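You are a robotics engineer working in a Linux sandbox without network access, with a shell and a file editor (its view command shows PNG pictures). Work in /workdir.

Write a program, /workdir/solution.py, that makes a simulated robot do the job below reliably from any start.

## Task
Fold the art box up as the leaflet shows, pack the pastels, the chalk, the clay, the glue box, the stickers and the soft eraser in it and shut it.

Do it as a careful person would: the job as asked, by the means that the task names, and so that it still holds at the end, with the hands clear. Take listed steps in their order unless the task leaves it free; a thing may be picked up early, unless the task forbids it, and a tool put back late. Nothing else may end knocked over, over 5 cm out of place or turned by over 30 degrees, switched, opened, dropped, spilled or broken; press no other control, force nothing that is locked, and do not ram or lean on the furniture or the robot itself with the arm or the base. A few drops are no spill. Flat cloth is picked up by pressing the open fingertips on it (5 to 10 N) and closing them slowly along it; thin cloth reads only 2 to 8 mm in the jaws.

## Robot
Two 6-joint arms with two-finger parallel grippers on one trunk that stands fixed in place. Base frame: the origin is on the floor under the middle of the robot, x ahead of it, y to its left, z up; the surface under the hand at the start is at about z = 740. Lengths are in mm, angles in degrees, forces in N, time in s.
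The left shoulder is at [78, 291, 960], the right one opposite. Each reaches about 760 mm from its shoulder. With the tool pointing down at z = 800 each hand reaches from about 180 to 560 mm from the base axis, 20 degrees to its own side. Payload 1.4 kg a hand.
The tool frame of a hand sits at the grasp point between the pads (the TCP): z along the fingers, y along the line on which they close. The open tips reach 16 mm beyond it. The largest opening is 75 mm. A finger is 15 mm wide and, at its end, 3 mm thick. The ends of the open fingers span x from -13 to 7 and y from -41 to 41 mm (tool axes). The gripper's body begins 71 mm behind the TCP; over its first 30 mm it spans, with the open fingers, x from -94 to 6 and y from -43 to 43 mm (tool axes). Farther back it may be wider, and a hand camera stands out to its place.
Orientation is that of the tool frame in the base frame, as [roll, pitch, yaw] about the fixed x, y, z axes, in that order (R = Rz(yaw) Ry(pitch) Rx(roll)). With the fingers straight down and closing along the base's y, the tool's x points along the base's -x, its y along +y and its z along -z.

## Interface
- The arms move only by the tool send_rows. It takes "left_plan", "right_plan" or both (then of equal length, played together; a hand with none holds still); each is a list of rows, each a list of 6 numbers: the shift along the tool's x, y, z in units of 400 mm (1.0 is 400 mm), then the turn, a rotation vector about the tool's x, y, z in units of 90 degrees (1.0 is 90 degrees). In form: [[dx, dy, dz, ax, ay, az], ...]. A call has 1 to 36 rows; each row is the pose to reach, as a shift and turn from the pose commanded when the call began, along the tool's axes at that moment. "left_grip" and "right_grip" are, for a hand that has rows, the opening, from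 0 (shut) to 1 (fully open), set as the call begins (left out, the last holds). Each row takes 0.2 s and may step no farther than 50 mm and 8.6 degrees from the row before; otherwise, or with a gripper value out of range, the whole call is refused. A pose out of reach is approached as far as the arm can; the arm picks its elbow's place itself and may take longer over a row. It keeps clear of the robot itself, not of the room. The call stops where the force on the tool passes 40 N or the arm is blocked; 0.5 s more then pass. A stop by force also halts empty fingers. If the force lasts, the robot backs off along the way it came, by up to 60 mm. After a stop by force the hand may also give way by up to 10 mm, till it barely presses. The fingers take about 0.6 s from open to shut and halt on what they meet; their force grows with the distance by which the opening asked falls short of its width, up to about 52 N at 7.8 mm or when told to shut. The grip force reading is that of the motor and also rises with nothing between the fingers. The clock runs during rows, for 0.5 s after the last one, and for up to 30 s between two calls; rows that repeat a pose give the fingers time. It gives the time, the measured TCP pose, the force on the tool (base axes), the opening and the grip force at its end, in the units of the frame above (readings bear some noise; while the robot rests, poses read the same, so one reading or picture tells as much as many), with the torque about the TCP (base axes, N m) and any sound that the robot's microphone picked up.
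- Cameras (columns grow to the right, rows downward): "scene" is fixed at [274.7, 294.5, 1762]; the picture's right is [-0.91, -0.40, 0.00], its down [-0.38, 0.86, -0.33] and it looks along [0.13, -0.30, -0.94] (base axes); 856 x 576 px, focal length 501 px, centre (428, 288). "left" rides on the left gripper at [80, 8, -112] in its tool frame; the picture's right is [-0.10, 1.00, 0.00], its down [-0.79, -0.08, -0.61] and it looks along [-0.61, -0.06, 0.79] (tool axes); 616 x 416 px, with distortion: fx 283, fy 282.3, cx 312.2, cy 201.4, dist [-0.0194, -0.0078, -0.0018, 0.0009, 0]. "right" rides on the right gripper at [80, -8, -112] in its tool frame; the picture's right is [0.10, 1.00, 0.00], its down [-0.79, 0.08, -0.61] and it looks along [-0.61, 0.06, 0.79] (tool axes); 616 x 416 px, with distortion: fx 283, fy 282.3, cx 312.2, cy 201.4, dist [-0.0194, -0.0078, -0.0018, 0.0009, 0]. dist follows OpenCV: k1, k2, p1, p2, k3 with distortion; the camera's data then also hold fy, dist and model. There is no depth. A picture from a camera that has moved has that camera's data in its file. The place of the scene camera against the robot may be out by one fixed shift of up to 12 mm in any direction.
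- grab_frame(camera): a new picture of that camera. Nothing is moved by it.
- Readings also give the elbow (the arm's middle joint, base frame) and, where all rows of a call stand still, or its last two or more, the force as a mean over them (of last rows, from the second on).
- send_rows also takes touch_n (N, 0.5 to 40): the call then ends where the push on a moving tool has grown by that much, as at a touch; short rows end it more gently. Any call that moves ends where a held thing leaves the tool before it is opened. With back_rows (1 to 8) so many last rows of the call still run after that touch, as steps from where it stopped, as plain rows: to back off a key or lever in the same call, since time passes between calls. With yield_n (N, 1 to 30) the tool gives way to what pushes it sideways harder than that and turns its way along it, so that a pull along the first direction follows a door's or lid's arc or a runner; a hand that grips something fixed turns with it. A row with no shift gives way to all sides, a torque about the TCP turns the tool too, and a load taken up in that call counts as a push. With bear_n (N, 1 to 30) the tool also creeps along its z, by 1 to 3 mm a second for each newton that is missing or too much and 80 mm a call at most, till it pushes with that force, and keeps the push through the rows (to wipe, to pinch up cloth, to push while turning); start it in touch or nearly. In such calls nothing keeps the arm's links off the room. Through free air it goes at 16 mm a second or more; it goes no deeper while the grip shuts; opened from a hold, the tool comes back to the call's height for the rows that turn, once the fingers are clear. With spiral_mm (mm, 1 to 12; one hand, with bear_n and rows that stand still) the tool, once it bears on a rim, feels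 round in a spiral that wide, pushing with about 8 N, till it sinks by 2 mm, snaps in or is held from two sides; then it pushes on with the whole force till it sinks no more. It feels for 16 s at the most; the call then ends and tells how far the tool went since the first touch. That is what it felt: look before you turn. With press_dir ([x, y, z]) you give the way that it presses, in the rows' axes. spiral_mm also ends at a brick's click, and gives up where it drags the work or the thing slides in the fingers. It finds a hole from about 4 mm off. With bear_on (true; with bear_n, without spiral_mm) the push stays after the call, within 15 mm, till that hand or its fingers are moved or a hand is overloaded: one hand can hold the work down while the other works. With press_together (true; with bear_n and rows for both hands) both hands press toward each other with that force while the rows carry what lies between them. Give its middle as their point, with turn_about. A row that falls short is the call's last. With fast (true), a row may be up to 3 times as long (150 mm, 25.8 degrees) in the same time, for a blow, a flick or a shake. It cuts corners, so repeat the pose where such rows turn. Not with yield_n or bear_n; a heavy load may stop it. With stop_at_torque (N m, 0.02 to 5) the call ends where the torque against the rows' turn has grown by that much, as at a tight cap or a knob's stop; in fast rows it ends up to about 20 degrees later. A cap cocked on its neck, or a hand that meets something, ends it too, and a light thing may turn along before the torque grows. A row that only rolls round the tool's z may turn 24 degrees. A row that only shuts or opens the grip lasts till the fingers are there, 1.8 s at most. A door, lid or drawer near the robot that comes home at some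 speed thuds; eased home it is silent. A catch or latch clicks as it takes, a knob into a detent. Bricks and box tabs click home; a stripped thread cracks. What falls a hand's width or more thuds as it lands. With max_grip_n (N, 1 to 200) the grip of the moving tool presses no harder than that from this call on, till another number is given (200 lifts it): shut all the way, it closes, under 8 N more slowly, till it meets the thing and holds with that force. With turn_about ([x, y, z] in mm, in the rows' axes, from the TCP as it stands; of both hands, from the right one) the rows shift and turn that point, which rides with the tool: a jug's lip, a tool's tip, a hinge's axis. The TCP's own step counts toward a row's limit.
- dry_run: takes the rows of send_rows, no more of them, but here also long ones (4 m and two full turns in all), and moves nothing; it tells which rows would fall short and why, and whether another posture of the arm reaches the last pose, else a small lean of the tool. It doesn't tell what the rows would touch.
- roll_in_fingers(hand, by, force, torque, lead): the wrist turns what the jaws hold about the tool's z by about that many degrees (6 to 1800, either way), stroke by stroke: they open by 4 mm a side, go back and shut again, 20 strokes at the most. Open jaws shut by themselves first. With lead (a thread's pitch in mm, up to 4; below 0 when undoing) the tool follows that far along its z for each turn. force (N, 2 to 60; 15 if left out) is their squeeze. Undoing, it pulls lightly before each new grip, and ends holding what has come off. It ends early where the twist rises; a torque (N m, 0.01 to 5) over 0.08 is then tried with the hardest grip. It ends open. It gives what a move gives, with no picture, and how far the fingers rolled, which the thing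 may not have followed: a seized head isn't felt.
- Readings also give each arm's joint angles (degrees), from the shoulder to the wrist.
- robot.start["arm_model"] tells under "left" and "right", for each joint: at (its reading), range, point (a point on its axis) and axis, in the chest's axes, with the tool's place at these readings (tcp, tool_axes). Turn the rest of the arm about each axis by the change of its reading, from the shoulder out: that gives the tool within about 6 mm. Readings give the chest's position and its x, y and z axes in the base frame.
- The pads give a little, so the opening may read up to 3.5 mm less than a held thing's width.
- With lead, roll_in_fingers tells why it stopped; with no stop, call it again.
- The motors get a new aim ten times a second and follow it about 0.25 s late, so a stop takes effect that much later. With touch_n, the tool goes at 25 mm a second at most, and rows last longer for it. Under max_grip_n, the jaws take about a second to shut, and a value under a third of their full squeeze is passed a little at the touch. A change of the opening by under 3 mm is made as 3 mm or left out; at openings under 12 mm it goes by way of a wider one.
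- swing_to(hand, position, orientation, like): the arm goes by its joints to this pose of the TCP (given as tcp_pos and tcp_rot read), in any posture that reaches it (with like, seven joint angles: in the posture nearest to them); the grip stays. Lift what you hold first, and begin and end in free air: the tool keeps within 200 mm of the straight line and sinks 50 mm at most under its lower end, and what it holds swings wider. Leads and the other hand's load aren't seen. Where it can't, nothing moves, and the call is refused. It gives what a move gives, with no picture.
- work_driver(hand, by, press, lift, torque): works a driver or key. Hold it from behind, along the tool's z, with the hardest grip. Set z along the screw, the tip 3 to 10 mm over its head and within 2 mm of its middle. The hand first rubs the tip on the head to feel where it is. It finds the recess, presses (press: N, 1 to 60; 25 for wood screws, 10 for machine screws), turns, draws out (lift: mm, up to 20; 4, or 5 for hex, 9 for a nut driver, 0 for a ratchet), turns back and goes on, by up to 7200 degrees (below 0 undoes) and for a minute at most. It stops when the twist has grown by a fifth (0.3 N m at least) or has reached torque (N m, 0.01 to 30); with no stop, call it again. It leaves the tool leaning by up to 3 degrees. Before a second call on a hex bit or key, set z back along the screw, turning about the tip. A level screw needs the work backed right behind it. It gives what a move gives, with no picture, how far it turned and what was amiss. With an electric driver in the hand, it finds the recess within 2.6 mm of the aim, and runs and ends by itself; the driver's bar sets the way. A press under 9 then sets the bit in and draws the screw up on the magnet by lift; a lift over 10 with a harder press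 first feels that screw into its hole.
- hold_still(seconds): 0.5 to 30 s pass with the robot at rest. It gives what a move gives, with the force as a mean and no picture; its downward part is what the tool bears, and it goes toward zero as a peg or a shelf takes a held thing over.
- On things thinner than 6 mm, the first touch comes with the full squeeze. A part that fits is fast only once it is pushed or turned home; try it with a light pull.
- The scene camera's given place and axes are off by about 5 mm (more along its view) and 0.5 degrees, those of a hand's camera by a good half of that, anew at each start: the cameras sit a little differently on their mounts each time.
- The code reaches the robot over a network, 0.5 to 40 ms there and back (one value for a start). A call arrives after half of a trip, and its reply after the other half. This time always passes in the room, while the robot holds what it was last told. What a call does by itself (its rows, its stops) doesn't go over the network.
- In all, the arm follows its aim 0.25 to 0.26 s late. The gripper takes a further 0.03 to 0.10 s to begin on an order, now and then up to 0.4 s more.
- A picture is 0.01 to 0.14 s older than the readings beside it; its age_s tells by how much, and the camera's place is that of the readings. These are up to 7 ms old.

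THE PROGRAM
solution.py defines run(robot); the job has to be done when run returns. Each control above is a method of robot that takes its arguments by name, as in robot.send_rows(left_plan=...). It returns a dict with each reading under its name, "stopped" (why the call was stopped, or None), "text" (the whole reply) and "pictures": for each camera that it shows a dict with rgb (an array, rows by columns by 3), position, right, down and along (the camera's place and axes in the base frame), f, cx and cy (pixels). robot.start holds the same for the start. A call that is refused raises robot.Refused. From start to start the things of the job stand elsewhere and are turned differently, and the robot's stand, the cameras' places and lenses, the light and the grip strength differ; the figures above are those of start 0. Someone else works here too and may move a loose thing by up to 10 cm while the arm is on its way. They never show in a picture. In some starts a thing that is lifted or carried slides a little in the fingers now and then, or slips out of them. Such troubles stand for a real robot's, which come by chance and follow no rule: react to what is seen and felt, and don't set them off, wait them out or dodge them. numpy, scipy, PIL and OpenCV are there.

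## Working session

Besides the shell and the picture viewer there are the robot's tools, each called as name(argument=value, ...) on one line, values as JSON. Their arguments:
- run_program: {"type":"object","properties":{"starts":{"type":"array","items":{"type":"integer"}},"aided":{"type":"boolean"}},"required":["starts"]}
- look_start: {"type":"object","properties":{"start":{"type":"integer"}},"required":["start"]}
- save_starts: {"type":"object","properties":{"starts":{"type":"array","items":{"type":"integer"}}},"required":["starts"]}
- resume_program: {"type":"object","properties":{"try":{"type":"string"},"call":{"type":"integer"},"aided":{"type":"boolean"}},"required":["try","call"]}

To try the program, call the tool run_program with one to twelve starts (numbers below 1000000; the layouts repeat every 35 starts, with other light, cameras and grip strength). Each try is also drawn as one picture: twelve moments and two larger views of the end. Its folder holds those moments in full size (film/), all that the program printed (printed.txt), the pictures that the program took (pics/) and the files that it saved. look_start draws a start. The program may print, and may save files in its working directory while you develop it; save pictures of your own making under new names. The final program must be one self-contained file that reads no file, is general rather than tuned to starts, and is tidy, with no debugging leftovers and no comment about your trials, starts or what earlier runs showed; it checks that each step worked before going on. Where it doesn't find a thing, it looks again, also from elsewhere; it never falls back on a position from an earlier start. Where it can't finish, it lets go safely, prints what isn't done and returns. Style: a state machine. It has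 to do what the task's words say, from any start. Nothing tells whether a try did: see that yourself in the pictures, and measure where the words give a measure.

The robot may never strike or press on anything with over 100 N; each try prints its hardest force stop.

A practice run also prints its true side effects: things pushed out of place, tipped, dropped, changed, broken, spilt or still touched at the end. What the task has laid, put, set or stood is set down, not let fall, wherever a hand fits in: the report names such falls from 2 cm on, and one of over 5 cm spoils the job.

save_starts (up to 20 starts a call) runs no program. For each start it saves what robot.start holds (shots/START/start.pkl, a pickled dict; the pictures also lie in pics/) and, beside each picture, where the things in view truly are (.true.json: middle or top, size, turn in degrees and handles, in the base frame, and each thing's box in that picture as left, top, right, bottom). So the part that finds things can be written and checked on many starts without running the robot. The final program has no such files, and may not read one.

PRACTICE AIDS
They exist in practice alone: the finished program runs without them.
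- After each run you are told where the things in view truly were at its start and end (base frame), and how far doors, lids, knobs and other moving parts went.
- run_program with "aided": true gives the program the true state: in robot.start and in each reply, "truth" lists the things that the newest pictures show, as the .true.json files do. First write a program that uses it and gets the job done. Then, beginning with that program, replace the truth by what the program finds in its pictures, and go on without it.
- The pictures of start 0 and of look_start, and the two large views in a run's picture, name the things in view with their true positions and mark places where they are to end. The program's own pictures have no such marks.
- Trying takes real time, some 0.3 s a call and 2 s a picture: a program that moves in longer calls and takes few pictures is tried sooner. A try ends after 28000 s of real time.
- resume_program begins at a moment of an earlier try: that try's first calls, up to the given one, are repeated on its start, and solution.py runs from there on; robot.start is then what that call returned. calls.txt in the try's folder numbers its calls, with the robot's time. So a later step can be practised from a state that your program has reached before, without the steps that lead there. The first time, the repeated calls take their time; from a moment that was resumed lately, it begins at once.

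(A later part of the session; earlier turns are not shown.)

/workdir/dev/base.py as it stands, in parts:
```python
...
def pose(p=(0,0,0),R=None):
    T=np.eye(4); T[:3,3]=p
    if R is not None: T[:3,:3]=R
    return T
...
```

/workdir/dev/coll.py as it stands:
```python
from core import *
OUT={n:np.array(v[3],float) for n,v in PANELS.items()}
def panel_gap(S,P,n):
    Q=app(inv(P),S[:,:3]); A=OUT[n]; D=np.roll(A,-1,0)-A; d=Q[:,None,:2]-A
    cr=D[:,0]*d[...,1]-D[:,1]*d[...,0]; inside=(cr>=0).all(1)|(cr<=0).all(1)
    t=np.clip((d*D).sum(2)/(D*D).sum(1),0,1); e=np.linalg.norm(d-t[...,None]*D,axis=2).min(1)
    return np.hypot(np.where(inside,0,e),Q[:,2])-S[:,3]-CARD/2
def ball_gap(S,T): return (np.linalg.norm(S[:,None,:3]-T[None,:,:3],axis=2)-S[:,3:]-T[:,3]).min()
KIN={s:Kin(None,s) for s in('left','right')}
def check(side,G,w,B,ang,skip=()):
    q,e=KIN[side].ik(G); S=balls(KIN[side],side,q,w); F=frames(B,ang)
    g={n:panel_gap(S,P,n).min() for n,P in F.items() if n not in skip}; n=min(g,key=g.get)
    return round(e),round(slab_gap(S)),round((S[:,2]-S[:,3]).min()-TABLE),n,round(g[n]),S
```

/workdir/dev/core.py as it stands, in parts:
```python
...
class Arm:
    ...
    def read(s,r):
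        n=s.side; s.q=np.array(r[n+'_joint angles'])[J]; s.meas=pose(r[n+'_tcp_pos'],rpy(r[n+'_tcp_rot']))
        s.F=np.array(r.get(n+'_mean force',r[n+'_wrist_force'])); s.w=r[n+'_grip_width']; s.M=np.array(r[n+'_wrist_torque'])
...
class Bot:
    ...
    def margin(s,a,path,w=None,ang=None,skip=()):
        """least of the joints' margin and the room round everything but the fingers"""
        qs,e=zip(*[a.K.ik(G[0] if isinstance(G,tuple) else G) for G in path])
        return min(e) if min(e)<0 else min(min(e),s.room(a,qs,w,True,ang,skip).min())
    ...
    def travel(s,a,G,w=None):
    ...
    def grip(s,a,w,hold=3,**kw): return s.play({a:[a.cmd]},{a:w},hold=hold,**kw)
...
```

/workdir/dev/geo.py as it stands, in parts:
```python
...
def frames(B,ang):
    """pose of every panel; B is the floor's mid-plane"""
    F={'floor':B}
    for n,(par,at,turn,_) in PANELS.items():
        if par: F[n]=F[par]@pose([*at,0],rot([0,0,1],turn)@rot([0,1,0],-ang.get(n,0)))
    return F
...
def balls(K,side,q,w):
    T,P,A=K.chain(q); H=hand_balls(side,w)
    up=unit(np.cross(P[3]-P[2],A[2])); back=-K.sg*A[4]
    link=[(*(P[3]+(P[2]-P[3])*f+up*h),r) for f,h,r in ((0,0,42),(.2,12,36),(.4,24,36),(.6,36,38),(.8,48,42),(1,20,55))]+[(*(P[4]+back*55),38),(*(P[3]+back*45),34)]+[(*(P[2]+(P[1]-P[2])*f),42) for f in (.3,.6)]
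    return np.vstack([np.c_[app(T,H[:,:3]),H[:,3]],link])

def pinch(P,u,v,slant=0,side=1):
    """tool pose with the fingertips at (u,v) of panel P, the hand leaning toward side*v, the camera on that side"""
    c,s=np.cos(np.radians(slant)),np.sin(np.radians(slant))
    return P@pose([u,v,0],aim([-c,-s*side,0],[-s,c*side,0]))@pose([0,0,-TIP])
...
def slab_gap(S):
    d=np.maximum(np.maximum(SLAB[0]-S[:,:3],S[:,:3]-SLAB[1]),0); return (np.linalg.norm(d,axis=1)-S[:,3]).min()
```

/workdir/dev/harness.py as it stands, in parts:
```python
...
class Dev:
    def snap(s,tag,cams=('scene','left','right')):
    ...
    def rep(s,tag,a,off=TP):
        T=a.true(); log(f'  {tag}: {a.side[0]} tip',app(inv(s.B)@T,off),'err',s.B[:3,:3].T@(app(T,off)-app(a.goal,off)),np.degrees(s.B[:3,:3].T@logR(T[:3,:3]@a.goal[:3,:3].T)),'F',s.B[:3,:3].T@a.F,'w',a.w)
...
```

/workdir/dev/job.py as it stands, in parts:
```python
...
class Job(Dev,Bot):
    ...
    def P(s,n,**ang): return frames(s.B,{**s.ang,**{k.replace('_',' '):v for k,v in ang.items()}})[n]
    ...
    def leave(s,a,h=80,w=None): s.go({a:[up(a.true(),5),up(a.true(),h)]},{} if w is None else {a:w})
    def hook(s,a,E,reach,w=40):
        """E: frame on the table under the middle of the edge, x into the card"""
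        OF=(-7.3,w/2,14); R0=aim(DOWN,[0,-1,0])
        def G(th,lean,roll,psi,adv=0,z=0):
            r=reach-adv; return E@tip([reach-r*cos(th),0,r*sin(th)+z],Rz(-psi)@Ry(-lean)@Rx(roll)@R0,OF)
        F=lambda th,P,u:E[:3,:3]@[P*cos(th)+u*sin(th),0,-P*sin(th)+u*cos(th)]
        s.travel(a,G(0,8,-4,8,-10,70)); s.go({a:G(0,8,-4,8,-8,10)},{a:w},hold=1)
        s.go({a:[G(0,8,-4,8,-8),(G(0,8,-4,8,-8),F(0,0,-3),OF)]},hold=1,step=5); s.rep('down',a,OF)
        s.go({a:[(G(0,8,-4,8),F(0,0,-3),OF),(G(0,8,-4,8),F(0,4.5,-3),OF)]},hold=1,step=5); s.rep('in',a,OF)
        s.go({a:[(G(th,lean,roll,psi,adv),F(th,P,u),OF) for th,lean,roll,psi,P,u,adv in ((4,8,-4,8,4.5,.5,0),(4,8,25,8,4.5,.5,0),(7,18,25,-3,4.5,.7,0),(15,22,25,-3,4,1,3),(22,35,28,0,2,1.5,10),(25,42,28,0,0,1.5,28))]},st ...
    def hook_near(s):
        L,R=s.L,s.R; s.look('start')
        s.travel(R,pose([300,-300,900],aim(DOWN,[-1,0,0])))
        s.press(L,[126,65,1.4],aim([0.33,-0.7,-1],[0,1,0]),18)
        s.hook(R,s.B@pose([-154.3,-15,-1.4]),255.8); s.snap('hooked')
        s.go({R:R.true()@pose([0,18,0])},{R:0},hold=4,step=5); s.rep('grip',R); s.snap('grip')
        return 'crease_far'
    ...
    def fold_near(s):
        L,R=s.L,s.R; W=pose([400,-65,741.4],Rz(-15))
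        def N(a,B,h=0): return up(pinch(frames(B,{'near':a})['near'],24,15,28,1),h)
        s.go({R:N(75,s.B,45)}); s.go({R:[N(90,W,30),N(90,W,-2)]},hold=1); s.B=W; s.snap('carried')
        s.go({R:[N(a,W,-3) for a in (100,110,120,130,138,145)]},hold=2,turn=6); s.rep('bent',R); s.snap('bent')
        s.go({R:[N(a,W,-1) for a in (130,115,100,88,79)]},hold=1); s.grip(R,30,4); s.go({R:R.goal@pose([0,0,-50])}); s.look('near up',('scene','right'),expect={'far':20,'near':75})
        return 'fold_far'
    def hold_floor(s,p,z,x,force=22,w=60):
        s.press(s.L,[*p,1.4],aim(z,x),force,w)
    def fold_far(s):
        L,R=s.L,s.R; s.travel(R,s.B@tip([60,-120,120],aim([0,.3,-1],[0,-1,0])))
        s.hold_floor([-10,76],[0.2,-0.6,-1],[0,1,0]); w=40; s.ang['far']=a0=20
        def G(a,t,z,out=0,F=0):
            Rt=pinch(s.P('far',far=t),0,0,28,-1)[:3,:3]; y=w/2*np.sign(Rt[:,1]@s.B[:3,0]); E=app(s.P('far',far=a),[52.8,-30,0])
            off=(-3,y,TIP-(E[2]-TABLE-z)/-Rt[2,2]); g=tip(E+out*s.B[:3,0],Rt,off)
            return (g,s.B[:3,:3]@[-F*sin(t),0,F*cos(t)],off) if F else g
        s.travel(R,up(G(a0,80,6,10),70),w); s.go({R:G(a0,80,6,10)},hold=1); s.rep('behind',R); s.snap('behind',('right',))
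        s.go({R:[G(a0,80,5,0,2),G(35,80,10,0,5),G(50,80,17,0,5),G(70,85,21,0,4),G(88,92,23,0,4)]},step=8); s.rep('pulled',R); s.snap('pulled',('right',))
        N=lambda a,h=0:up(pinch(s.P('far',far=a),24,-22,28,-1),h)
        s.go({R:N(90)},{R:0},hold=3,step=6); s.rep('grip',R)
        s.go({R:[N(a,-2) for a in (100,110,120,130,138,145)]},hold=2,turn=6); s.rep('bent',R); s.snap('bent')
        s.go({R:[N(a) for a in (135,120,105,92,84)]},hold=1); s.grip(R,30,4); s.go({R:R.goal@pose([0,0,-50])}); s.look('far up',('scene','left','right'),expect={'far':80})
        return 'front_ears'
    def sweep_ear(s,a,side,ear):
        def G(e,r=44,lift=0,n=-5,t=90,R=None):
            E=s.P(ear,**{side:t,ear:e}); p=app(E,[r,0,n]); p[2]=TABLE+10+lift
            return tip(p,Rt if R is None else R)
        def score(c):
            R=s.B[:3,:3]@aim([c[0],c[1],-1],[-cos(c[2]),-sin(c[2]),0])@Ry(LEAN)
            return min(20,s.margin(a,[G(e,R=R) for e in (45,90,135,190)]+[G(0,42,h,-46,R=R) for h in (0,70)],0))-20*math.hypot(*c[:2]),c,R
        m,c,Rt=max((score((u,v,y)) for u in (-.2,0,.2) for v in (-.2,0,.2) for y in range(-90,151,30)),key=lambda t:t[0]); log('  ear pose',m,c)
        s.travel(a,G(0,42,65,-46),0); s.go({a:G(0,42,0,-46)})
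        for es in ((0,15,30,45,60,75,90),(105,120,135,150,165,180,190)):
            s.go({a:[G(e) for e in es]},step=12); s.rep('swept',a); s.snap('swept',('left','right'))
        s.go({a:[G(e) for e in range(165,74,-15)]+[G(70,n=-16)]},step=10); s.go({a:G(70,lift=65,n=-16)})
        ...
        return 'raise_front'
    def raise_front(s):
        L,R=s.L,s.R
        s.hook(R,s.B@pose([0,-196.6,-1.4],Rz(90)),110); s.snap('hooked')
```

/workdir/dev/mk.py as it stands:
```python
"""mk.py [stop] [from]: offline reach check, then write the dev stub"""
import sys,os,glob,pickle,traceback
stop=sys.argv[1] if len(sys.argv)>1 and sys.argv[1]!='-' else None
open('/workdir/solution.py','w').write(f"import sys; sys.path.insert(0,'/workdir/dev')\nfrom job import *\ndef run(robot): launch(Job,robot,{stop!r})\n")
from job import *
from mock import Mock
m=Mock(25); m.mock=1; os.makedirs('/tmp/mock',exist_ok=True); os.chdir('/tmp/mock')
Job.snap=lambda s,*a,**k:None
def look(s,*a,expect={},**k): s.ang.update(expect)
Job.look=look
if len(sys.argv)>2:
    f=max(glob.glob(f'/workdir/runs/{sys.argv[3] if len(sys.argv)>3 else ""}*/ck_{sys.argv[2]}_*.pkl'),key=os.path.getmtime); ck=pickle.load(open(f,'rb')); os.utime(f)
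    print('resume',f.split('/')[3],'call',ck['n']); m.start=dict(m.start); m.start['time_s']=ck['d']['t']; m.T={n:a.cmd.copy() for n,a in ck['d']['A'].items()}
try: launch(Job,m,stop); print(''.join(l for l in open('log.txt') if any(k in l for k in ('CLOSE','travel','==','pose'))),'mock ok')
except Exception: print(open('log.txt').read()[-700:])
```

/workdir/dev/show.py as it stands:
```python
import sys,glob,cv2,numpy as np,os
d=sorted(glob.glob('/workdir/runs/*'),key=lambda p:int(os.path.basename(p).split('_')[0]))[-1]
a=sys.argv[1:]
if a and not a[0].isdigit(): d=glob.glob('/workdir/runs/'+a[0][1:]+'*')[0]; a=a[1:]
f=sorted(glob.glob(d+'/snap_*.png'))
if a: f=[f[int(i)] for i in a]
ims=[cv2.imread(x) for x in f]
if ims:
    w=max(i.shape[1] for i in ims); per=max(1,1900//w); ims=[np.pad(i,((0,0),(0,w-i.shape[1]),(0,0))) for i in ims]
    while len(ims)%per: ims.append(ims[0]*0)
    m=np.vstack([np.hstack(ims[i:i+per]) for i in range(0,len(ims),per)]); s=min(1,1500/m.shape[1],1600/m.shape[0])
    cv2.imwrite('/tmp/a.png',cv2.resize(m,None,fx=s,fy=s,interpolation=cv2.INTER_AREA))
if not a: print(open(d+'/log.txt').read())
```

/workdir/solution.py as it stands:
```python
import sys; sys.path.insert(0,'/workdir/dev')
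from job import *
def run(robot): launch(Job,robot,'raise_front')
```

```bash
cd /workdir/dev; python3 mk.py - fold_far
```

```text
resume 023_start25 call 39
.0
  swept: r tip [-104.2  -39.     8.6] err [-0.  0. -0.] [ 0.  0. -0.] F [-0.5 -0.2 -0.3] w 0.0
== raise_front at call 63, 55 s
  File "/workdir/dev/job.py", line 75, in raise_front
    s.hook(R,s.B@pose([0,-196.6,-1.4],Rz(90)),110); s.snap('hooked')
    ~~~~~~^^^^^^^^^^^^^^^^^^^^^^^^^^^^^^^^^^^^^^^^
  File "/workdir/dev/job.py", line 17, in hook
    s.travel(a,G(0,8,-4,8,-10,70)); s.go({a:G(0,8,-4,8,-8,10)},{a:w},hold=1)
    ~~~~~~~~^^^^^^^^^^^^^^^^^^^^^^
  File "/workdir/dev/core.py", line 67, in travel
    if e<0: raise Unreachable(f'{a.side} {e:.1f} {q1}')
            ^^^^^^^^^^^^^^^^^^^^^^^^^^^^^^^^^^^^^^^^^^^
core.Unreachable: right -25.7 [  12.6    4.5  139.1   28.5   85.9 -143.7]
```

```bash
cd /workdir/dev; python3 - <<'E'
s=open('job.py').read()
i=s.index("    def hook("); j=s.index("    def hook_near")
s=s[:i]+'''    def hook(s,a,E,reach,steps,m=1,push=4.5,w=40):
        """E: frame on the table under the middle of the edge, x into the card"""
        OF=(-7.3,m*w/2,14); R0=aim(DOWN,[0,-m,0])
        def G(th,lean,roll,psi,adv=0,z=0):
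            r=reach-adv; return E@tip([reach-r*cos(th),0,r*sin(th)+z],Rz(-psi*m)@Ry(-lean)@Rx(roll*m)@R0,OF)
        F=lambda th,P,u:E[:3,:3]@[P*cos(th)+u*sin(th),0,-P*sin(th)+u*cos(th)]
        s.travel(a,G(0,8,-4,8,-10,70),w); s.go({a:G(0,8,-4,8,-8,10)},hold=1)
        s.go({a:[G(0,8,-4,8,-8),(G(0,8,-4,8,-8),F(0,0,-3),OF)]},hold=1,step=5); s.rep('down',a,OF)
        s.go({a:[(G(0,8,-4,8),F(0,0,-3),OF),(G(0,8,-4,8),F(0,push,-3),OF)]},hold=1,step=5); s.rep('in',a,OF)
        for part in ([steps] if reach>200 else [[k] for k in steps]):
            s.go({a:[(G(th,lean,roll,psi,adv),F(th,P,u),OF) for th,lean,roll,psi,P,u,adv in part]},step=8,turn=5); s.rep('hooked',a,OF)
            if reach<200: s.snap('hooking',(a.side,))
'''+s[j:]
s=s.replace("255.8); s.snap('hooked')","255.8,((4,8,-4,8,4.5,.5,0),(4,8,25,8,4.5,.5,0),(7,18,25,-3,4.5,.7,0),(15,22,25,-3,4,1,3),(22,35,28,0,2,1.5,10),(25,42,28,0,0,1.5,28))); s.snap('hooked')")
i=s.index("    def raise_front")
s=s[:i]+'''    def raise_front(s):
        L,R=s.L,s.R
        s.hook(R,s.B@pose([0,-196.6,-1.4],Rz(90)),110,((7,8,-4,8,7,1.5,0),(7,8,25,8,7,1.5,0),(11,18,25,-3,7,2,0),(22,25,20,-3,5,3,5),(40,30,10,0,2,3,14),(65,20,0,0,0,3,18),(92,0,0,0,0,3,20)),-1,7)
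        s.snap('raised'); s.go({R:[s.B@pose([0,-25,0])@inv(s.B)@R.goal,s.B@pose([0,-50,40])@inv(s.B)@R.goal]},step=10); s.look('let go',('scene','left','right'),expect={'front':50})
        return 'roll_front'
'''
open('job.py','w').write(s)
E
python3 mk.py roll_front fold_far
```

```text
resume 023_start25 call 39
== front_ears at call 51, 29 s
  ear pose 20.0 (0, 0, -30)
  ear pose 19.309493965781172 (0, 0, 90)
== raise_front at call 63, 55 s
== roll_front at call 75, 69 s
 mock ok
```

resume_program(try="023_start25", call=39, aided=true)

```text
start 25: the program ran to its end; ended at 151 s after 71 calls; force stops 1, the hardest at 40 N; side effects: art box is still touched; picture: runs/025_start25/film.png
truly, at the start (base frame, mm): art box middle [461.0, -111.0, 741.0], turned 0.0 degrees; pastels middle [312.0, 308.0, 748.0], turned 93.0 degrees; art box inside top [461.0, -110.0, 743.0], turned 0.0 degrees; chalk middle [594.0, 296.0, 750.0], turned -97.0 degrees; clay middle [423.0, 337.0, 749.0], turned -167.0 degrees; glue box middle [413.0, -396.0, 750.0], turned 1.0 degrees; stickers middle [310.0, -307.0, 750.0], turned -9.0 degrees; soft eraser middle [554.0, -418.0, 748.0], turned -25.0 degrees; art box left front ear middle [332.0, -223.0, 741.0], turned to -0.0 degrees (shut 90.0, open 0.0); art box left side middle [333.0, -110.0, 741.0], turned to 0.0 degrees (shut 90.0, open 0.0); art box front wall middle [460.0, -225.0, 741.0], turned to -0.0 degrees (shut 90.0, open 0.0); art box wall top middle [460.0, -255.0, 741.0], turned to -0.0 degrees (shut 90.0, open 0.0); art box inner wall middle [460.0, -284.0, 741.0], turned to -0.0 degrees (shut 90.0, open 0.0); art box left back ear middle [334.0, 2.0, 741.0], turned to 0.0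 degrees (shut 90.0, open 0.0); art box back wall middle [462.0, 2.0, 741.0], turned to -0.0 degrees (shut 90.0, open 0.0); art box right front ear middle [588.0, -225.0, 741.0], turned to -0.0 degrees (shut 90.0, open 0.0)
truly, at the end (base frame, mm): art box middle [391.0, -67.0, 741.0], turned -20.0 degrees; pastels middle [312.0, 308.0, 748.0], turned 93.0 degrees; art box inside top [391.0, -66.0, 743.0], turned -20.0 degrees; chalk middle [594.0, 296.0, 750.0], turned -97.0 degrees; clay middle [423.0, 337.0, 749.0], turned -167.0 degrees; glue box middle [413.0, -396.0, 750.0], turned 1.0 degrees; stickers middle [310.0, -307.0, 750.0], turned -9.0 degrees; art box back wall middle [429.0, 39.0, 742.0], turned to 0.5 degrees (shut 90.0, open 0.0); art box left back ear middle [323.0, 76.0, 766.0], turned to 0.3 degrees (shut 90.0, open 0.0); art box right back ear middle [534.0, 1.0, 766.0], turned to -7.5 degrees (shut 90.0, open 0.0); art box left front ear middle [281.0, -117.0, 778.0], turned to 89.8 degrees (shut 90.0, open 0.0); art box left side middle [284.0, -29.0, 766.0], turned to 64.8 degrees (shut 90.0, open 0.0); art box lid middle [465.0, 141.0, 742.0], turned to -0.6 degrees (shut 90.0, open 0.0); art box front wall middle [352.0, -174.0, 742.0], turned to 0.1 degrees (shut 90.0, open 0.0); art box inner wall middle [334.0, -226.0, 755.0], turned to 29.6 degrees (shut 90.0, open 0.0); art box wall top middle [342.0, -202.0, 742.0], turned to 1.7 degrees (shut 90.0, open 0.0)
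truly, parts that move: art box left front ear turns from 90 (shut) to 0 (open) degrees: -0 at the start, -0.8 to 172 on the way, 89.8 at the end; art box left side turns from 90 (shut) to 0 (open) degrees: 0 at the start, 0 to 92 on the way, 64.8 at the end; art box front wall turns from 90 (shut) to 0 (open) degrees: -0 at the start, -7.9 to 2.8 on the way, 0.1 at the end; art box wall top turns from 90 (shut) to 0 (open) degrees: -0 at the start, -0 to 16.8 on the way, 1.7 at the end; art box inner wall turns from 90 (shut) to 0 (open) degrees: -0 at the start, -0 to 41.7 on the way, 29.6 at the end; art box left back ear turns from 90 (shut) to 0 (open) degrees: 0 at the start, -0.9 to 0.3 on the way, 0.3 at the end; art box back wall turns from 90 (shut) to 0 (open) degrees: -0 at the start, -0 to 3.8 on the way, 0.5 at the end; art box right front ear turns from 90 (shut) to 0 (open) degrees: -0 at the start, -22.5 to 16.4 on the way, 3.5 at the end
```

```bash
cd /workdir/dev; python3 show.py
```

```text
resume /workdir/runs/023_start25/ck_fold_far_57.80.pkl 57.8
  press: l tip [-14.8  79.3   3.1] err [-4.8  3.3  1.7] [0.5 2.  1.3] F [ 0.9  0.  25.5] w 59.5
  behind: r tip [140.1 -24.7  10.8] err [1.3 0.7 4.1] [-0.2 -0.4 -0. ] F [ 0.1  0.2 -0.4] w 40.0
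SNAP 0 behind B [400.  -62.6] -15.3 tilt 0 far=20 near=74
  pulled: r tip [109.6 -24.7  25. ] err [25.1 -8.6  5.5] [-1.1 -4.2 -1.9] F [ 7.1 -1.7  2.3] w 40.5
SNAP 1 pulled B [400.  -62.5] -15.3 tilt 0 far=57 near=74
  grip: r tip [101.4 -23.1  32.4] err [-0.1 -1.1  8.4] [-0.3 -0.2 -0.4] F [-1.7 -2.   3.4] w 1.9
  bent: r tip [ 78.  -21.8  19.5] err [-3.9  0.2  7.7] [ 0.3 -0.4 -0.2] F [-9.5 -6.3 10.8] w 2.2
SNAP 2 bent B [403.6 -60.8] -13.7 tilt 0 far=145 ffe=-22 fbe=-22 near=74
SNAP 3 far up B [404.1 -60.6] -13.4 tilt 0 ffe=-7 far=76 fbe=-7 near=74
== front_ears at call 56, 93 s
  ear pose 20.0 (0, 0, 0)
  swept: r tip [  90.4 -108.8   19.3] err [ 32.9 -20.6  10.7] [-3.3 -6.3 -2.6] F [ 3.1 -5.   2. ] w 0.0
SNAP 4 swept B [403.6 -60.6] -13.5 tilt 2 ffe=16 back=2 front=-8 top=3 fbe=-7 inner=3 far=120
  swept: r tip [109.6 -41.1  12.2] err [ 5.4 -2.1  3.6] [-0.3 -1.3 -0.3] F [-0.  -0.8  0.4] w 0.0
SNAP 5 swept B [403.7 -60.5] -13.6 tilt 0 far=106 ffe=2 fbe=-7 near=74
SNAP 6 far ear B [390.4 -66.6] -19.9 tilt 0 ffe=4 far=76 fbe=-7 near=74
  ear pose 10.480341145352515 (-0.2, 0.2, 120)
  swept: r tip [ -76.  -106.4    8.4] err [-18.5 -18.2  -0.2] [-3.8  3.8 -0.2] F [-1.9 -2.6  1.8] w 0.0
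SNAP 7 swept B [390.4 -66.4] -19.9 tilt 0 nfe=78 near=92 fbe=-7
  swept: r tip [-95.1 -38.2   8. ] err [ 9.2  0.8 -0.6] [ 0.3 -1.2 -0.5] F [ 0.9 -0.  -0.7] w 0.0
SNAP 8 swept B [390.4 -66.4] -19.9 tilt 0 nfe=172 near=65 fbe=-7 far=76
SNAP 9 near ear B [390.4 -66.4] -19.9 tilt 0 nfe=90 fbe=-7 near=65
== raise_front at call 82, 126 s
  down: r tip [   0.4 -203.9   -1.5] err [ 0.4  0.7 -0.1] [ 0.2 -0.4  0.2] F [0.4 0.5 3.1] w 40.0
  in: r tip [   0.9 -193.    -1.4] err [ 0.9  3.6 -0. ] [ 0.8 -0.1 -0.2] F [ 0.9 -6.4  3.3] w 40.5
  hooked: r tip [   1.4 -191.7   10.2] err [ 1.4  4.1 -1.8] [ 0.8 -0.2 -0. ] F [ 0.8 -6.6 -0.8] w 40.5
SNAP 10 hooking B [390.  -66.3] -19.6 tilt 0 inner=4 top=4 front=3 nfe=90 fbe=-7 ffe=4
  hooked: r tip [   2.1 -191.2   13.3] err [2.1 4.6 1.3] [ 1.  -0.1  0.6] F [-0.  -6.1  1.1] w 40.5
SNAP 11 hooking B [390.4 -66.4] -19.9 tilt 0 inner=6 top=6 front=3 nfe=90 fbe=-7 near=65
  hooked: r tip [   2.  -190.3   20.6] err [2.  4.3 1. ] [ 0.4 -0.4  0.8] F [ 1.9 -5.9 -0.5] w 40.6
SNAP 12 hooking B [390.4 -66.4] -19.9 tilt 1 inner=8 top=8 front=3 nfe=90 fbe=-7 near=65
  hooked: r tip [   2.1 -184.3   36.9] err [ 2.1 -0.3 -1. ] [-0.6 -0.9  0.2] F [ 0.4 -4.5 -2.1] w 40.3
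SNAP 13 hooking B [390.4 -66.4] -19.9 tilt 2 inner=15 back=2 top=14 front=2 nfe=90 fbe=-7 near=65
  hooked: r tip [   1.6 -163.5   58.2] err [ 1.6 -3.4 -2.1] [-0.7 -0.6 -0.4] F [-1.7 -4.1 -1.4] w 40.3
SNAP 14 hooking B [390. -66.] -20.0 tilt 4 back=4 inner=42 top=17 nfe=90 fbe=-7 ffe=4
   >> ['stops so far: 1, the hardest at 40 N', 'stopped in row 6 (left hand): the force on the tool passed its limit at 40 N (the readings are from after the stop); the commanded pose is now the measured one']
  hooked: r tip [   1.9 -142.6   72. ] err [  1.9 -17.1 -10. ] [ 3.1 -4.5 -1.5] F [ 0.9 -0.1  0.1] w 40.0
SNAP 15 hooking B [390.6 -67.6] -19.9 tilt 0 inner=30 top=2 nfe=90 fbe=-8 near=65
   >> ['stops so far: 1, the hardest at 40 N']
  hooked: r tip [ -0.  -64.6  79.5] err [-0.  18.8 -9. ] [-4.4  3.4  0.8] F [-1.4 -2.2  0.5] w 40.0
SNAP 16 hooking B [390.6 -67.4] -19.8 tilt 0 nfe=90 fbe=-8 near=65 top=2
SNAP 17 raised B [390.6 -67.4] -19.8 tilt 0 nfe=90 fbe=-8 near=65 top=2
   >> ['stops so far: 1, the hardest at 40 N']
SNAP 18 let go B [390.6 -67.4] -19.8 tilt 0 fbe=-8 nfe=90 near=65 inner=30 top=2
== roll_front at call 107, 151 s
```

```bash
cd /workdir/dev; cat > t13.py <<'E'
from coll import *
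def mm(side,G,w=3):
    q,e=KIN[side].ik(G)
    return e if e<0 else min(e,slab_gap(balls(KIN[side],side,q,w)))
def earpose(B,n,e,c,sl,sa=85):
    E=frames(B,{'far':sa,'near':sa,n:e})[n]; u=np.sign(E[2,1])
    return E@pose([38,u*2,0],aim([0,-u,0],[c,0,0])@Ry(sl))@pose([0,0,-TIP])
def rng(B,n,side):
    best=None
    for c in (1,-1):
        for sl in (-30,-15,0,12):
            es=np.arange(0,171,10); ok=np.array([mm(side,earpose(B,n,e,c,sl)) for e in es])>=4
            runs=[(es[i],es[j]) for i in range(18) for j in range(i,18) if ok[i:j+1].all()]
            if runs:
                r=max(runs,key=lambda r:r[1]-2*r[0]); k=(r[1]-2*r[0]-abs(sl)*.01,f'{r[0]}-{r[1]}({c},{sl})')
                best=max(best,k) if best else k
    return best[1] if best else '-'
for x in (385,410,435):
  for y in (-110,-65,-20):
    for yaw in (0,-10,-20):
        B=pose([x,y,741.4],Rz(yaw)); P=lambda n,a:frames(B,{n:a})[n]
        a=min(mm('right',pinch(P('near',a),24,15,28,1)) for a in (75,110,145))
        b=max(min(mm('right',G) for G in [pinch(P('far',a),24,-30,sl,-1) for a in (90,145)]+[pose(B[:3,:3]@[45,0,-20])@pinch(P('far',80),24,-30,sl,-1)]) for sl in (28,38))
        print(x,y,yaw,f'N{a:.0f} F{b:.0f}','ff',rng(B,'far front ear','right'),'nf',rng(B,'near front ear','right'),'| fbL',rng(B,'far back ear','left'),'nbL',rng(B,'near back ear','left'),'nbR',rng(B,'near back ear','right'))
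E
python3 t13.py
```

```text
385 -110 0 N2 F8 ff 0-170(1,0) nf 0-170(-1,0) | fbL 0-120(1,-30) nbL 20-170(-1,12) nbR 0-160(-1,0)
385 -110 -10 N13 F17 ff 0-170(1,0) nf 0-170(-1,12) | fbL 10-110(1,-30) nbL 10-170(-1,0) nbR 0-150(-1,0)
385 -110 -20 N25 F18 ff 0-170(1,0) nf 10-170(-1,12) | fbL 30-110(1,-30) nbL 0-170(-1,0) nbR 0-140(-1,0)
385 -65 0 N2 F6 ff 0-170(1,0) nf 0-170(-1,0) | fbL 0-130(1,-15) nbL 20-170(-1,0) nbR 0-160(-1,12)
385 -65 -10 N16 F14 ff 0-170(1,0) nf 10-170(-1,12) | fbL 0-130(1,-30) nbL 0-170(-1,12) nbR 0-140(-1,0)
385 -65 -20 N31 F25 ff 0-170(1,12) nf 20-170(-1,12) | fbL 20-130(1,-30) nbL 0-170(-1,0) nbR 0-130(-1,0)
385 -20 0 N2 F2 ff 0-170(1,0) nf 0-170(-1,12) | fbL 0-170(1,0) nbL 10-170(-1,12) nbR 0-150(-1,0)
385 -20 -10 N19 F18 ff 0-170(1,0) nf 20-170(-1,0) | fbL 0-140(1,-15) nbL 0-170(-1,0) nbR 0-130(-1,-15)
385 -20 -20 N29 F26 ff 0-160(1,0) nf 30-170(-1,12) | fbL 10-140(1,-30) nbL 0-170(-1,0) nbR 0-120(-1,-15)
410 -110 0 N-5 F-4 ff 0-170(1,0) nf 0-170(-1,0) | fbL 0-110(1,-30) nbL 20-170(-1,0) nbR 0-170(-1,12)
410 -110 -10 N6 F12 ff 0-170(1,0) nf 0-170(-1,0) | fbL 20-110(1,-30) nbL 10-170(-1,0) nbR 0-160(-1,12)
410 -110 -20 N20 F19 ff 0-170(1,0) nf 10-170(-1,12) | fbL 40-100(1,-30) nbL 0-170(-1,0) nbR 0-140(-1,0)
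410 -65 0 N-6 F-6 ff 0-170(1,0) nf 0-170(-1,0) | fbL 0-120(1,-30) nbL 10-170(-1,12) nbR 0-160(-1,0)
410 -65 -10 N9 F11 ff 0-170(1,0) nf 10-170(-1,0) | fbL 10-120(1,-30) nbL 0-170(-1,12) nbR 0-150(-1,0)
410 -65 -20 N26 F18 ff 0-170(1,12) nf 20-170(-1,12) | fbL 30-120(1,-30) nbL 0-170(-1,0) nbR 0-130(-1,-15)
410 -20 0 N-8 F-10 ff 0-150(1,-15) nf 0-170(-1,12) | fbL 0-140(1,-30) nbL 10-170(-1,0) nbR 0-150(-1,0)
410 -20 -10 N11 F8 ff 0-170(1,0) nf 20-170(-1,0) | fbL 10-140(1,-30) nbL 0-170(-1,0) nbR 0-130(-1,-15)
410 -20 -20 N30 F22 ff 0-160(1,0) nf 30-170(-1,12) | fbL 20-140(1,-30) nbL 0-170(-1,0) nbR 0-130(-1,-15)
435 -110 0 N-14 F-17 ff 0-170(1,0) nf 0-170(-1,0) | fbL 10-100(1,-30) nbL 20-170(-1,0) nbR 0-170(-1,12)
435 -110 -10 N-1 F-1 ff 0-170(1,0) nf 0-170(-1,0) | fbL 40-100(1,-30) nbL 10-170(-1,0) nbR 0-150(-1,0)
435 -110 -20 N14 F16 ff 0-170(1,0) nf 10-170(-1,12) | fbL 60-80(1,-30) nbL 0-170(-1,0) nbR 0-140(-1,0)
435 -65 0 N-17 F-19 ff 0-150(1,-15) nf 0-170(-1,0) | fbL 10-120(1,-30) nbL 10-170(-1,12) nbR 0-160(-1,0)
435 -65 -10 N0 F-2 ff 0-170(1,0) nf 10-170(-1,0) | fbL 20-110(1,-30) nbL 0-170(-1,0) nbR 0-150(-1,0)
435 -65 -20 N19 F17 ff 0-170(1,0) nf 20-170(-1,12) | fbL 40-110(1,-30) nbL 0-170(-1,0) nbR 0-130(-1,-15)
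435 -20 0 N-24 F-22 ff 0-140(1,-30) nf 0-170(-1,12) | fbL 0-130(1,-30) nbL 10-170(-1,0) nbR 0-150(-1,-15)
435 -20 -10 N1 F-4 ff 0-140(1,-15) nf 10-170(-1,12) | fbL 20-130(1,-30) nbL 0-170(-1,0) nbR 0-140(-1,-15)
435 -20 -20 N23 F15 ff 0-160(1,0) nf 30-170(-1,0) | fbL 40-130(1,-30) nbL 0-170(-1,0) nbR 0-130(-1,-15)
```

```bash
cd /workdir/dev; python3 - <<'E'
s=open('job.py').read()
i=s.index("    def sweep_ear"); j=s.index("    def raise_front")
s=s[:i]+'''    def twist_ear(s,a,side,ear):
        sa=s.ang[side]
        def G(e,t,c,lean,at=None,back=0):
            E=s.P(ear,**{side:t,ear:e}); u=np.sign(E[2,1]); R=E[:3,:3]@aim([0,-u,0],[c,0,0])@Ry(lean)
            if at is not None: E=s.P(ear,**{side:t,ear:at})
            return tip(app(E,[43,u*(7+back),0]),R)
        def score(c,lean,e0):
            return min(10,s.margin(a,[G(e,86,c,lean) for e in (e0,50,90,125,158)],3),s.margin(a,[G(e0,sa,c,lean,0,h) for h in (0,50)],40))-e0*.3-abs(lean)*.1,c,lean,e0
        m,c,lean,e0=max(score(c,l,e0) for c in (1,-1) for l in (-15,0,12) for e0 in (0,10,20,30)); log('  ear pose',m,c,lean,e0)
        s.travel(a,G(e0,sa,c,lean,0,50),40); s.go({a:G(e0,sa,c,lean,0)},hold=1); s.go({a:G(e0,sa,c,lean)},{a:0},hold=3); s.rep('grip',a)
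        s.go({a:[G(e,85,c,lean) for e in range(e0+10,158,10)]+[G(158,85,c,lean)]},hold=1); s.rep('bent',a); s.snap('bent',('left','right'))
        s.go({a:[G(e,80,c,lean) for e in (140,125,110,95)]+[G(82,76,c,lean)]},hold=1); s.grip(a,25,3); s.go({a:G(82,76,c,lean,back=55)})
    def front_ears(s):
        for side in ('far','near'):
            s.twist_ear(s.R,side,side+' front ear'); s.look(side+' ear',('scene','left','right'),expect={side+' front ear':85})
        return 'raise_front'
'''+s[j:]
s=s.replace("W=pose([400,-65,741.4],Rz(-15))","W=pose([400,-72,741.4],Rz(-10))").replace("(130,115,100,88,79)","(130,115,100,88,75)").replace("(135,120,105,92,84)","(135,120,105,92,78)")
s=s.replace("force=22","force=20")
open('job.py','w').write(s)
E
python3 mk.py roll_front
```

```text
== crease_far at call 10, 30 s
  CLOSE left -35 [ 26.1 131.6 -84.2]
== fold_near at call 14, 35 s
== fold_far at call 20, 43 s
== front_ears at call 32, 73 s
  ear pose 8.5 1 -15 0
  ear pose 3.280708022541333 -1 0 20
== raise_front at call 46, 103 s
== roll_front at call 58, 118 s
 mock ok
```

```bash
cd /workdir/dev; python3 - <<'E'
s=open('mk.py').read()
s=s.replace("Job.look=look","""Job.look=look
def upd(s,r):
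    Bot.upd(s,r)
    for a in s.A.values(): a.q=a.K.ik(a.goal)[0]-a.dq; a.meas=a.K.fk(a.q)
    return r
Job.upd=upd""")
open('mk.py','w').write(s)
E
python3 mk.py roll_front
```

```text
[G(e,80,c,lean) for e in (140,125,110,95)]+[G(82,76,c,lean)]},hold=1); s.grip(a,25,3); s.go({a:G(82,76,c,lean,back=55)})
                                                                                                   ~~~~^^^^^^^^^^^^^^^^^^^^^^^^^^^^^
  File "/workdir/dev/core.py", line 49, in go
    paths={a:[a.tocmd(G) for G in p] or [a.cmd] for a,p in paths.items()}
              ~~~~~~~^^^
  File "/workdir/dev/core.py", line 28, in tocmd
    if e<0: log('UNREACHABLE',s.side,round(e,1),q); raise Unreachable(f'{s.side} {e:.1f} {q}')
                                                    ^^^^^^^^^^^^^^^^^^^^^^^^^^^^^^^^^^^^^^^^^^
core.Unreachable: right -8.2 [13.4 71.7 25.1 96.2 84.5 14.8]
```

run_program(starts=[25], aided=true)

```text
start 25: the program ran to its end; ended at 156 s after 110 calls; force stops 0; side effects: art box is still touched; picture: runs/026_start25/film.png
truly, at the start (base frame, mm): art box middle [461.0, -111.0, 741.0], turned 0.0 degrees; pastels middle [312.0, 308.0, 748.0], turned 93.0 degrees; art box inside top [461.0, -110.0, 743.0], turned 0.0 degrees; chalk middle [594.0, 296.0, 750.0], turned -97.0 degrees; clay middle [423.0, 337.0, 749.0], turned -167.0 degrees; glue box middle [413.0, -396.0, 750.0], turned 1.0 degrees; stickers middle [310.0, -307.0, 750.0], turned -9.0 degrees; soft eraser middle [554.0, -418.0, 748.0], turned -25.0 degrees; art box left front ear middle [332.0, -223.0, 741.0], turned to -0.0 degrees (shut 90.0, open 0.0); art box left side middle [333.0, -110.0, 741.0], turned to 0.0 degrees (shut 90.0,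 open 0.0); art box front wall middle [460.0, -225.0, 741.0], turned to -0.0 degrees (shut 90.0, open 0.0); art box wall top middle [460.0, -255.0, 741.0], turned to -0.0 degrees (shut 90.0, open 0.0); art box inner wall middle [460.0, -284.0, 741.0], turned to -0.0 degrees (shut 90.0, open 0.0); art box left back ear middle [334.0, 2.0, 741.0], turned to 0.0 degrees (shut 90.0, open 0.0); art box back wall middle [462.0, 2.0, 741.0], turned to -0.0 degrees (shut 90.0, open 0.0); art box right front ear middle [588.0, -225.0, 741.0], turned to -0.0 degrees (shut 90.0, open 0.0)
truly, at the end (base frame, mm): art box middle [406.0, -71.0, 741.0], turned -9.0 degrees; pastels middle [312.0, 308.0, 748.0], turned 93.0 degrees; art box inside top [407.0, -69.0, 743.0], turned -9.0 degrees; chalk middle [594.0, 296.0, 750.0], turned -97.0 degrees; clay middle [423.0, 337.0, 749.0], turned -167.0 degrees; glue box middle [413.0, -396.0, 750.0], turned 1.0 degrees; stickers middle [310.0, -307.0, 750.0], turned -9.0 degrees; soft eraser middle [554.0, -418.0, 748.0], turned -25.0 degrees; art box back wall middle [424.0, 41.0, 742.0], turned to 0.0 degrees (shut 90.0, open 0.0); art box inner wall middle [384.0, -218.0, 801.0], turned to 1.1 degrees (shut 90.0, open 0.0); art box left back ear middle [315.0, 57.0, 767.0], turned to -0.9 degrees (shut 90.0, open 0.0); art box wall top middle [387.0, -198.0, 780.0], turned to 1.0 degrees (shut 90.0, open 0.0); art box front wall middle [391.0, -176.0, 760.0], turned to 43.0 degrees (shut 90.0, open 0.0); art box right back ear middle [535.0, 23.0, 766.0], turned to -7.9 degrees (shut 90.0, open 0.0); art box left side middle [298.0, -55.0, 767.0], turned to 72.8 degrees (shut 90.0, open 0.0); art box left front ear middle [313.0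, -145.0, 775.0], turned to 81.3 degrees (shut 90.0, open 0.0)
truly, parts that move: art box left front ear turns from 90 (shut) to 0 (open) degrees: -0 at the start, -9 to 157.6 on the way, 81.3 at the end; art box left side turns from 90 (shut) to 0 (open) degrees: 0 at the start, 0 to 141.4 on the way, 72.8 at the end; art box front wall turns from 90 (shut) to 0 (open) degrees: -0 at the start, -0 to 89.6 on the way, 43 at the end; art box wall top turns from 90 (shut) to 0 (open) degrees: -0 at the start, -0.1 to 11.4 on the way, 1 at the end; art box inner wall turns from 90 (shut) to 0 (open) degrees: -0 at the start, -0 to 10.4 on the way, 1.1 at the end; art box left back ear turns from 90 (shut) to 0 (open) degrees: 0 at the start, -9 to 0 on the way, -0.9 at the end; art box back wall turns from 90 (shut) to 0 (open) degrees: -0 at the start, -0.1 to 15 on the way, 0 at the end; art box right front ear turns from 90 (shut) to 0 (open) degrees: -0 at the start, -24 to 156.1 on the way, 89.6 at the end
```

```bash
cd /workdir/dev; python3 show.py | tail -n +16
```

```text
SNAP 6 bent B [398.  -72.4] -9.9 tilt 0 near=141 nfe=-9 nbe=-9
SNAP 7 near up B [401.9 -71.9] -10.7 tilt 0 near=74
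== fold_far at call 39, 58 s
  press: l tip [-15.5  79.6   3.7] err [-5.5  3.6  2.3] [0.2 1.8 1. ] F [ 1.2  0.5 23.4] w 59.5
  behind: r tip [140.6 -26.6  11. ] err [ 1.8 -1.2  4.3] [-0.3 -0.4  0. ] F [-2.7 -0.4  0.3] w 40.0
SNAP 8 behind B [402.  -72.2] -10.6 tilt 0 far=20 near=74
  pulled: r tip [109.2 -25.5  25.5] err [24.7 -9.5  6. ] [-0.9 -4.2 -1.8] F [ 9.4 -1.7  1.3] w 40.5
SNAP 9 pulled B [401.7 -72. ] -10.6 tilt 0 far=58 near=74
  grip: r tip [101.5 -24.4  33.6] err [ 0.  -2.4  9.6] [-0.6 -0.2 -0.2] F [-1.3 -1.8  4.2] w 1.9
  bent: r tip [ 79.2 -22.4  19.9] err [-2.6 -0.4  8.1] [ 0.1 -1.   0.3] F [-9.6 -6.2 10.6] w 2.2
SNAP 10 bent B [407.6 -69.8] -8.2 tilt 0 far=145 ffe=-24 fbe=-24 near=74
SNAP 11 far up B [407.9 -69.9] -8.2 tilt 0 ffe=-8 far=76 fbe=-8 near=74
== front_ears at call 58, 95 s
  ear pose -0.455599343253823 1 -15 10
  grip: r tip [ 102.6 -125.9   30.9] err [-0.1 -0.3 -3.3] [ 0.4  0.5 -0.2] F [ 2.3  0.4 -0.1] w 2.1
  CLOSE right -6 [ 88.4 -43.3  34.7]
  bent: r tip [ 86.  -43.1  30.8] err [-2.4  0.2 -3.9] [-0.4  0.3  0.8] F [-0.8 -0.3 -2.2] w 2.1
SNAP 12 bent B [406.4 -71.2] -9.0 tilt 0 ffe=156 far=84 fbe=-8 near=74
SNAP 13 far ear B [406.4 -71.3] -8.9 tilt 0 ffe=81 far=75 fbe=-8 near=74
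  ear pose -3.9205566469834423 -1 -15 30
  grip: r tip [ -90.7 -119.6   37.8] err [-0.5  0.8 -0.3] [ 0.5  0.  -0.2] F [-1.6 -1.3  1.2] w 1.9
  bent: r tip [-87.9 -43.1  34.4] err [ 0.5  0.3 -0.3] [-0.5 -0.1 -0.6] F [1.3 3.3 0.8] w 2.1
SNAP 14 bent B [406.3 -71.8] -9.0 tilt 0 nfe=158 near=84 fbe=-8
SNAP 15 near ear B [406.4 -71.7] -8.9 tilt 0 nfe=81 near=74 fbe=-8 far=75
== raise_front at call 82, 133 s
  down: r tip [   2.1 -205.6   -1.6] err [ 2.1 -1.  -0.2] [-0.3 -0.5 -0.1] F [ 0.7 -0.2  3.9] w 40.0
  in: r tip [   1.9 -192.3   -1.6] err [ 1.9  4.3 -0.2] [ 0.9 -0.4 -0.1] F [-1.3 -5.9  2.9] w 40.3
  hooked: r tip [   2.1 -191.6    9.4] err [ 2.1  4.2 -2.7] [ 1.  -0.4 -0. ] F [ 0.8 -6.5 -0.2] w 40.5
SNAP 16 hooking B [406.3 -71.7] -9.0 tilt 0 inner=2 top=2 front=4 nfe=81 ffe=81 fbe=-8
  hooked: r tip [   1.5 -191.5   11.9] err [ 1.5  4.3 -0.1] [ 0.9 -0.2  0.4] F [ 1.7 -6.4 -0.9] w 40.5
SNAP 17 hooking B [406.3 -71.4] -8.9 tilt 0 inner=2 top=3 front=4 nfe=81 fbe=-8 near=74
  hooked: r tip [   1.4 -191.3   19.7] err [1.4 3.3 0.1] [ 0.  -0.5  0.9] F [ 0.3 -7.  -0.9] w 40.5
SNAP 18 hooking B [406.3 -71.4] -8.9 tilt 0 inner=4 top=5 front=6 nfe=81 fbe=-8 near=74
  hooked: r tip [   1.5 -184.3   38. ] err [ 1.5 -0.3  0.1] [-0.5 -0.5  0. ] F [-1.5 -4.8 -0.8] w 40.3
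SNAP 19 hooking B [406.3 -71.3] -9.0 tilt 0 inner=9 top=10 front=12 nfe=81 fbe=-8 ffe=81
  hooked: r tip [   1.7 -156.7   64.4] err [1.7 3.5 4.1] [ 0.8 -0.7  0. ] F [-2.2 -1.9  0.9] w 40.2
SNAP 20 hooking B [406.3 -71.3] -9.0 tilt 1 inner=10 top=11 front=33 nfe=81 ffe=81 fbe=-8
  hooked: r tip [   1.2 -121.2   85.5] err [1.2 4.2 3.5] [ 1.5 -0.6  0.2] F [-1.1 -2.  -0.4] w 40.2
SNAP 21 hooking B [406.7 -71.3] -9.0 tilt 2 inner=6 back=2 top=7 front=57 nfe=81 ffe=81 fbe=-8
  hooked: r tip [  1.  -77.3  89.1] err [1.  6.2 0.5] [ 1.7 -0.3  0.3] F [-2.4 -3.2  0.3] w 40.2
SNAP 22 hooking B [406.7 -71.3] -9.0 tilt 1 inner=5 top=6 front=89 nfe=90 ffe=90 fbe=-8
SNAP 23 raised B [406.3 -71.4] -8.9 tilt 1 inner=5 top=6 front=90 nfe=90 fbe=-8 near=73
SNAP 24 let go B [406.1 -71.3] -8.7 tilt 0 front=43 fbe=-8 near=73 nfe=81
== roll_front at call 107, 156 s
```

```bash
cd /workdir/dev; cat >> job.py <<'E'
    def roll_front(s):
        L,R=s.L,s.R; R0=aim(DOWN,[-1,0,0])
        def G(f,phi,lean,w,N=0,u=38,shift=(0,0,0)):
            E=s.P('inner',front=f,top=phi/2,inner=phi/2); off=(-3,w/2+1.5,TIP)
            g=tip(app(E,[u,0,-3])+s.B[:3,:3]@shift,s.B[:3,:3]@Rx(lean)@R0,off)
            return (g,E[:3,2]*N,off) if N else g
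        w=60; f0=s.ang['front']
        s.travel(R,G(f0,0,30,w,shift=(0,-32,40)),w); s.go({R:G(f0,0,30,w,shift=(0,-30,-4))})
        s.go({R:[G(f0,0,30,w),G(60,0,30,w,1.5),G(75,0,30,w,2),G(90,0,30,w,3)]},step=12); s.rep('up',R,(-3,w/2+1.5,TIP)); s.snap('up',('left','right'))
        for phis,lean,w in (((15,30,45),28,60),((60,75,90),22,60),((105,),20,58),((120,),14,52),((135,),8,44)):
            s.go({R:[G(90,p,lean,w,7) for p in phis]},{R:w},step=8); s.rep('roll',R,(-3,w/2+1.5,TIP)); s.snap('roll',('left','right'))
        s.go({R:[G(90,155,4,30,3,34),G(90,180,0,10,0,32)]},{R:0},step=8,hold=4,max_grip_n=30); s.rep('shut',R); s.snap('shut')
        s.grip(R,40,3,max_grip_n=200); s.go({R:up(R.goal,70)}); s.look('rolled',('scene','left','right'))
        return 'back_ears'
E
python3 mk.py back_ears roll_front
```

```text
resume 026_start25 call 107
== back_ears at call 118, 12 s
 mock ok
```

resume_program(try="026_start25", call=107, aided=true)

```text
start 25: the program ran to its end; ended at 176 s after 29 calls; force stops 0; side effects: art box is still touched; art box inner is still touched; picture: runs/027_start25/film.png
truly, at the start (base frame, mm): art box middle [461.0, -111.0, 741.0], turned 0.0 degrees; pastels middle [312.0, 308.0, 748.0], turned 93.0 degrees; art box inside top [461.0, -110.0, 743.0], turned 0.0 degrees; chalk middle [594.0, 296.0, 750.0], turned -97.0 degrees; clay middle [423.0, 337.0, 749.0], turned -167.0 degrees; glue box middle [413.0, -396.0, 750.0], turned 1.0 degrees; stickers middle [310.0, -307.0, 750.0], turned -9.0 degrees; soft eraser middle [554.0, -418.0, 748.0], turned -25.0 degrees; art box left front ear middle [332.0, -223.0, 741.0], turned to -0.0 degrees (shut 90.0, open 0.0); art box left side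 middle [333.0, -110.0, 741.0], turned to 0.0 degrees (shut 90.0, open 0.0); art box front wall middle [460.0, -225.0, 741.0], turned to -0.0 degrees (shut 90.0, open 0.0); art box wall top middle [460.0, -255.0, 741.0], turned to -0.0 degrees (shut 90.0, open 0.0); art box inner wall middle [460.0, -284.0, 741.0], turned to -0.0 degrees (shut 90.0, open 0.0); art box left back ear middle [334.0, 2.0, 741.0], turned to 0.0 degrees (shut 90.0, open 0.0); art box back wall middle [462.0, 2.0, 741.0], turned to -0.0 degrees (shut 90.0, open 0.0); art box right front ear middle [588.0, -225.0, 741.0], turned to -0.0 degrees (shut 90.0, open 0.0)
truly, at the end (base frame, mm): art box middle [406.0, -71.0, 741.0], turned -9.0 degrees; pastels middle [312.0, 308.0, 748.0], turned 93.0 degrees; art box inside top [407.0, -70.0, 743.0], turned -9.0 degrees; chalk middle [594.0, 296.0, 750.0], turned -97.0 degrees; clay middle [423.0, 337.0, 749.0], turned -167.0 degrees; glue box middle [413.0, -396.0, 750.0], turned 1.0 degrees; stickers middle [310.0, -307.0, 750.0], turned -9.0 degrees; soft eraser middle [554.0, -418.0, 748.0], turned -25.0 degrees; art box inner wall middle [391.0, -173.0, 820.0], turned to 4.3 degrees (shut 90.0, open 0.0); art box back wall middle [423.0, 41.0, 742.0], turned to 0.0 degrees (shut 90.0, open 0.0); art box wall top middle [390.0, -181.0, 792.0], turned to 38.9 degrees (shut 90.0, open 0.0); art box front wall middle [392.0, -169.0, 765.0], turned to 61.9 degrees (shut 90.0, open 0.0); art box left front ear middle [313.0, -146.0, 775.0], turned to 81.4 degrees (shut 90.0, open 0.0); art box left back ear middle [315.0, 56.0, 767.0], turned to -0.9 degrees (shut 90.0, open 0.0); art box right front ear middle [472.0, -170.0, 774.0], turned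 to 80.8 degrees (shut 90.0, open 0.0); art box right back ear middle [534.0, 23.0, 766.0], turned to -7.9 degrees (shut 90.0, open 0.0)
truly, parts that move: art box left front ear turns from 90 (shut) to 0 (open) degrees: -0 at the start, -9 to 157.6 on the way, 81.4 at the end; art box left side turns from 90 (shut) to 0 (open) degrees: 0 at the start, 0 to 141.4 on the way, 74 at the end; art box front wall turns from 90 (shut) to 0 (open) degrees: -0 at the start, -0 to 97.8 on the way, 61.9 at the end; art box wall top turns from 90 (shut) to 0 (open) degrees: -0 at the start, -0.1 to 72.3 on the way, 38.9 at the end; art box inner wall turns from 90 (shut) to 0 (open) degrees: -0 at the start, -0 to 16.1 on the way, 4.3 at the end; art box left back ear turns from 90 (shut) to 0 (open) degrees: 0 at the start, -9 to 0 on the way, -0.9 at the end; art box back wall turns from 90 (shut) to 0 (open) degrees: -0 at the start, -0.1 to 15 on the way, 0 at the end; art box right front ear turns from 90 (shut) to 0 (open) degrees: -0 at the start, -24 to 156.1 on the way, 80.8 at the end
```

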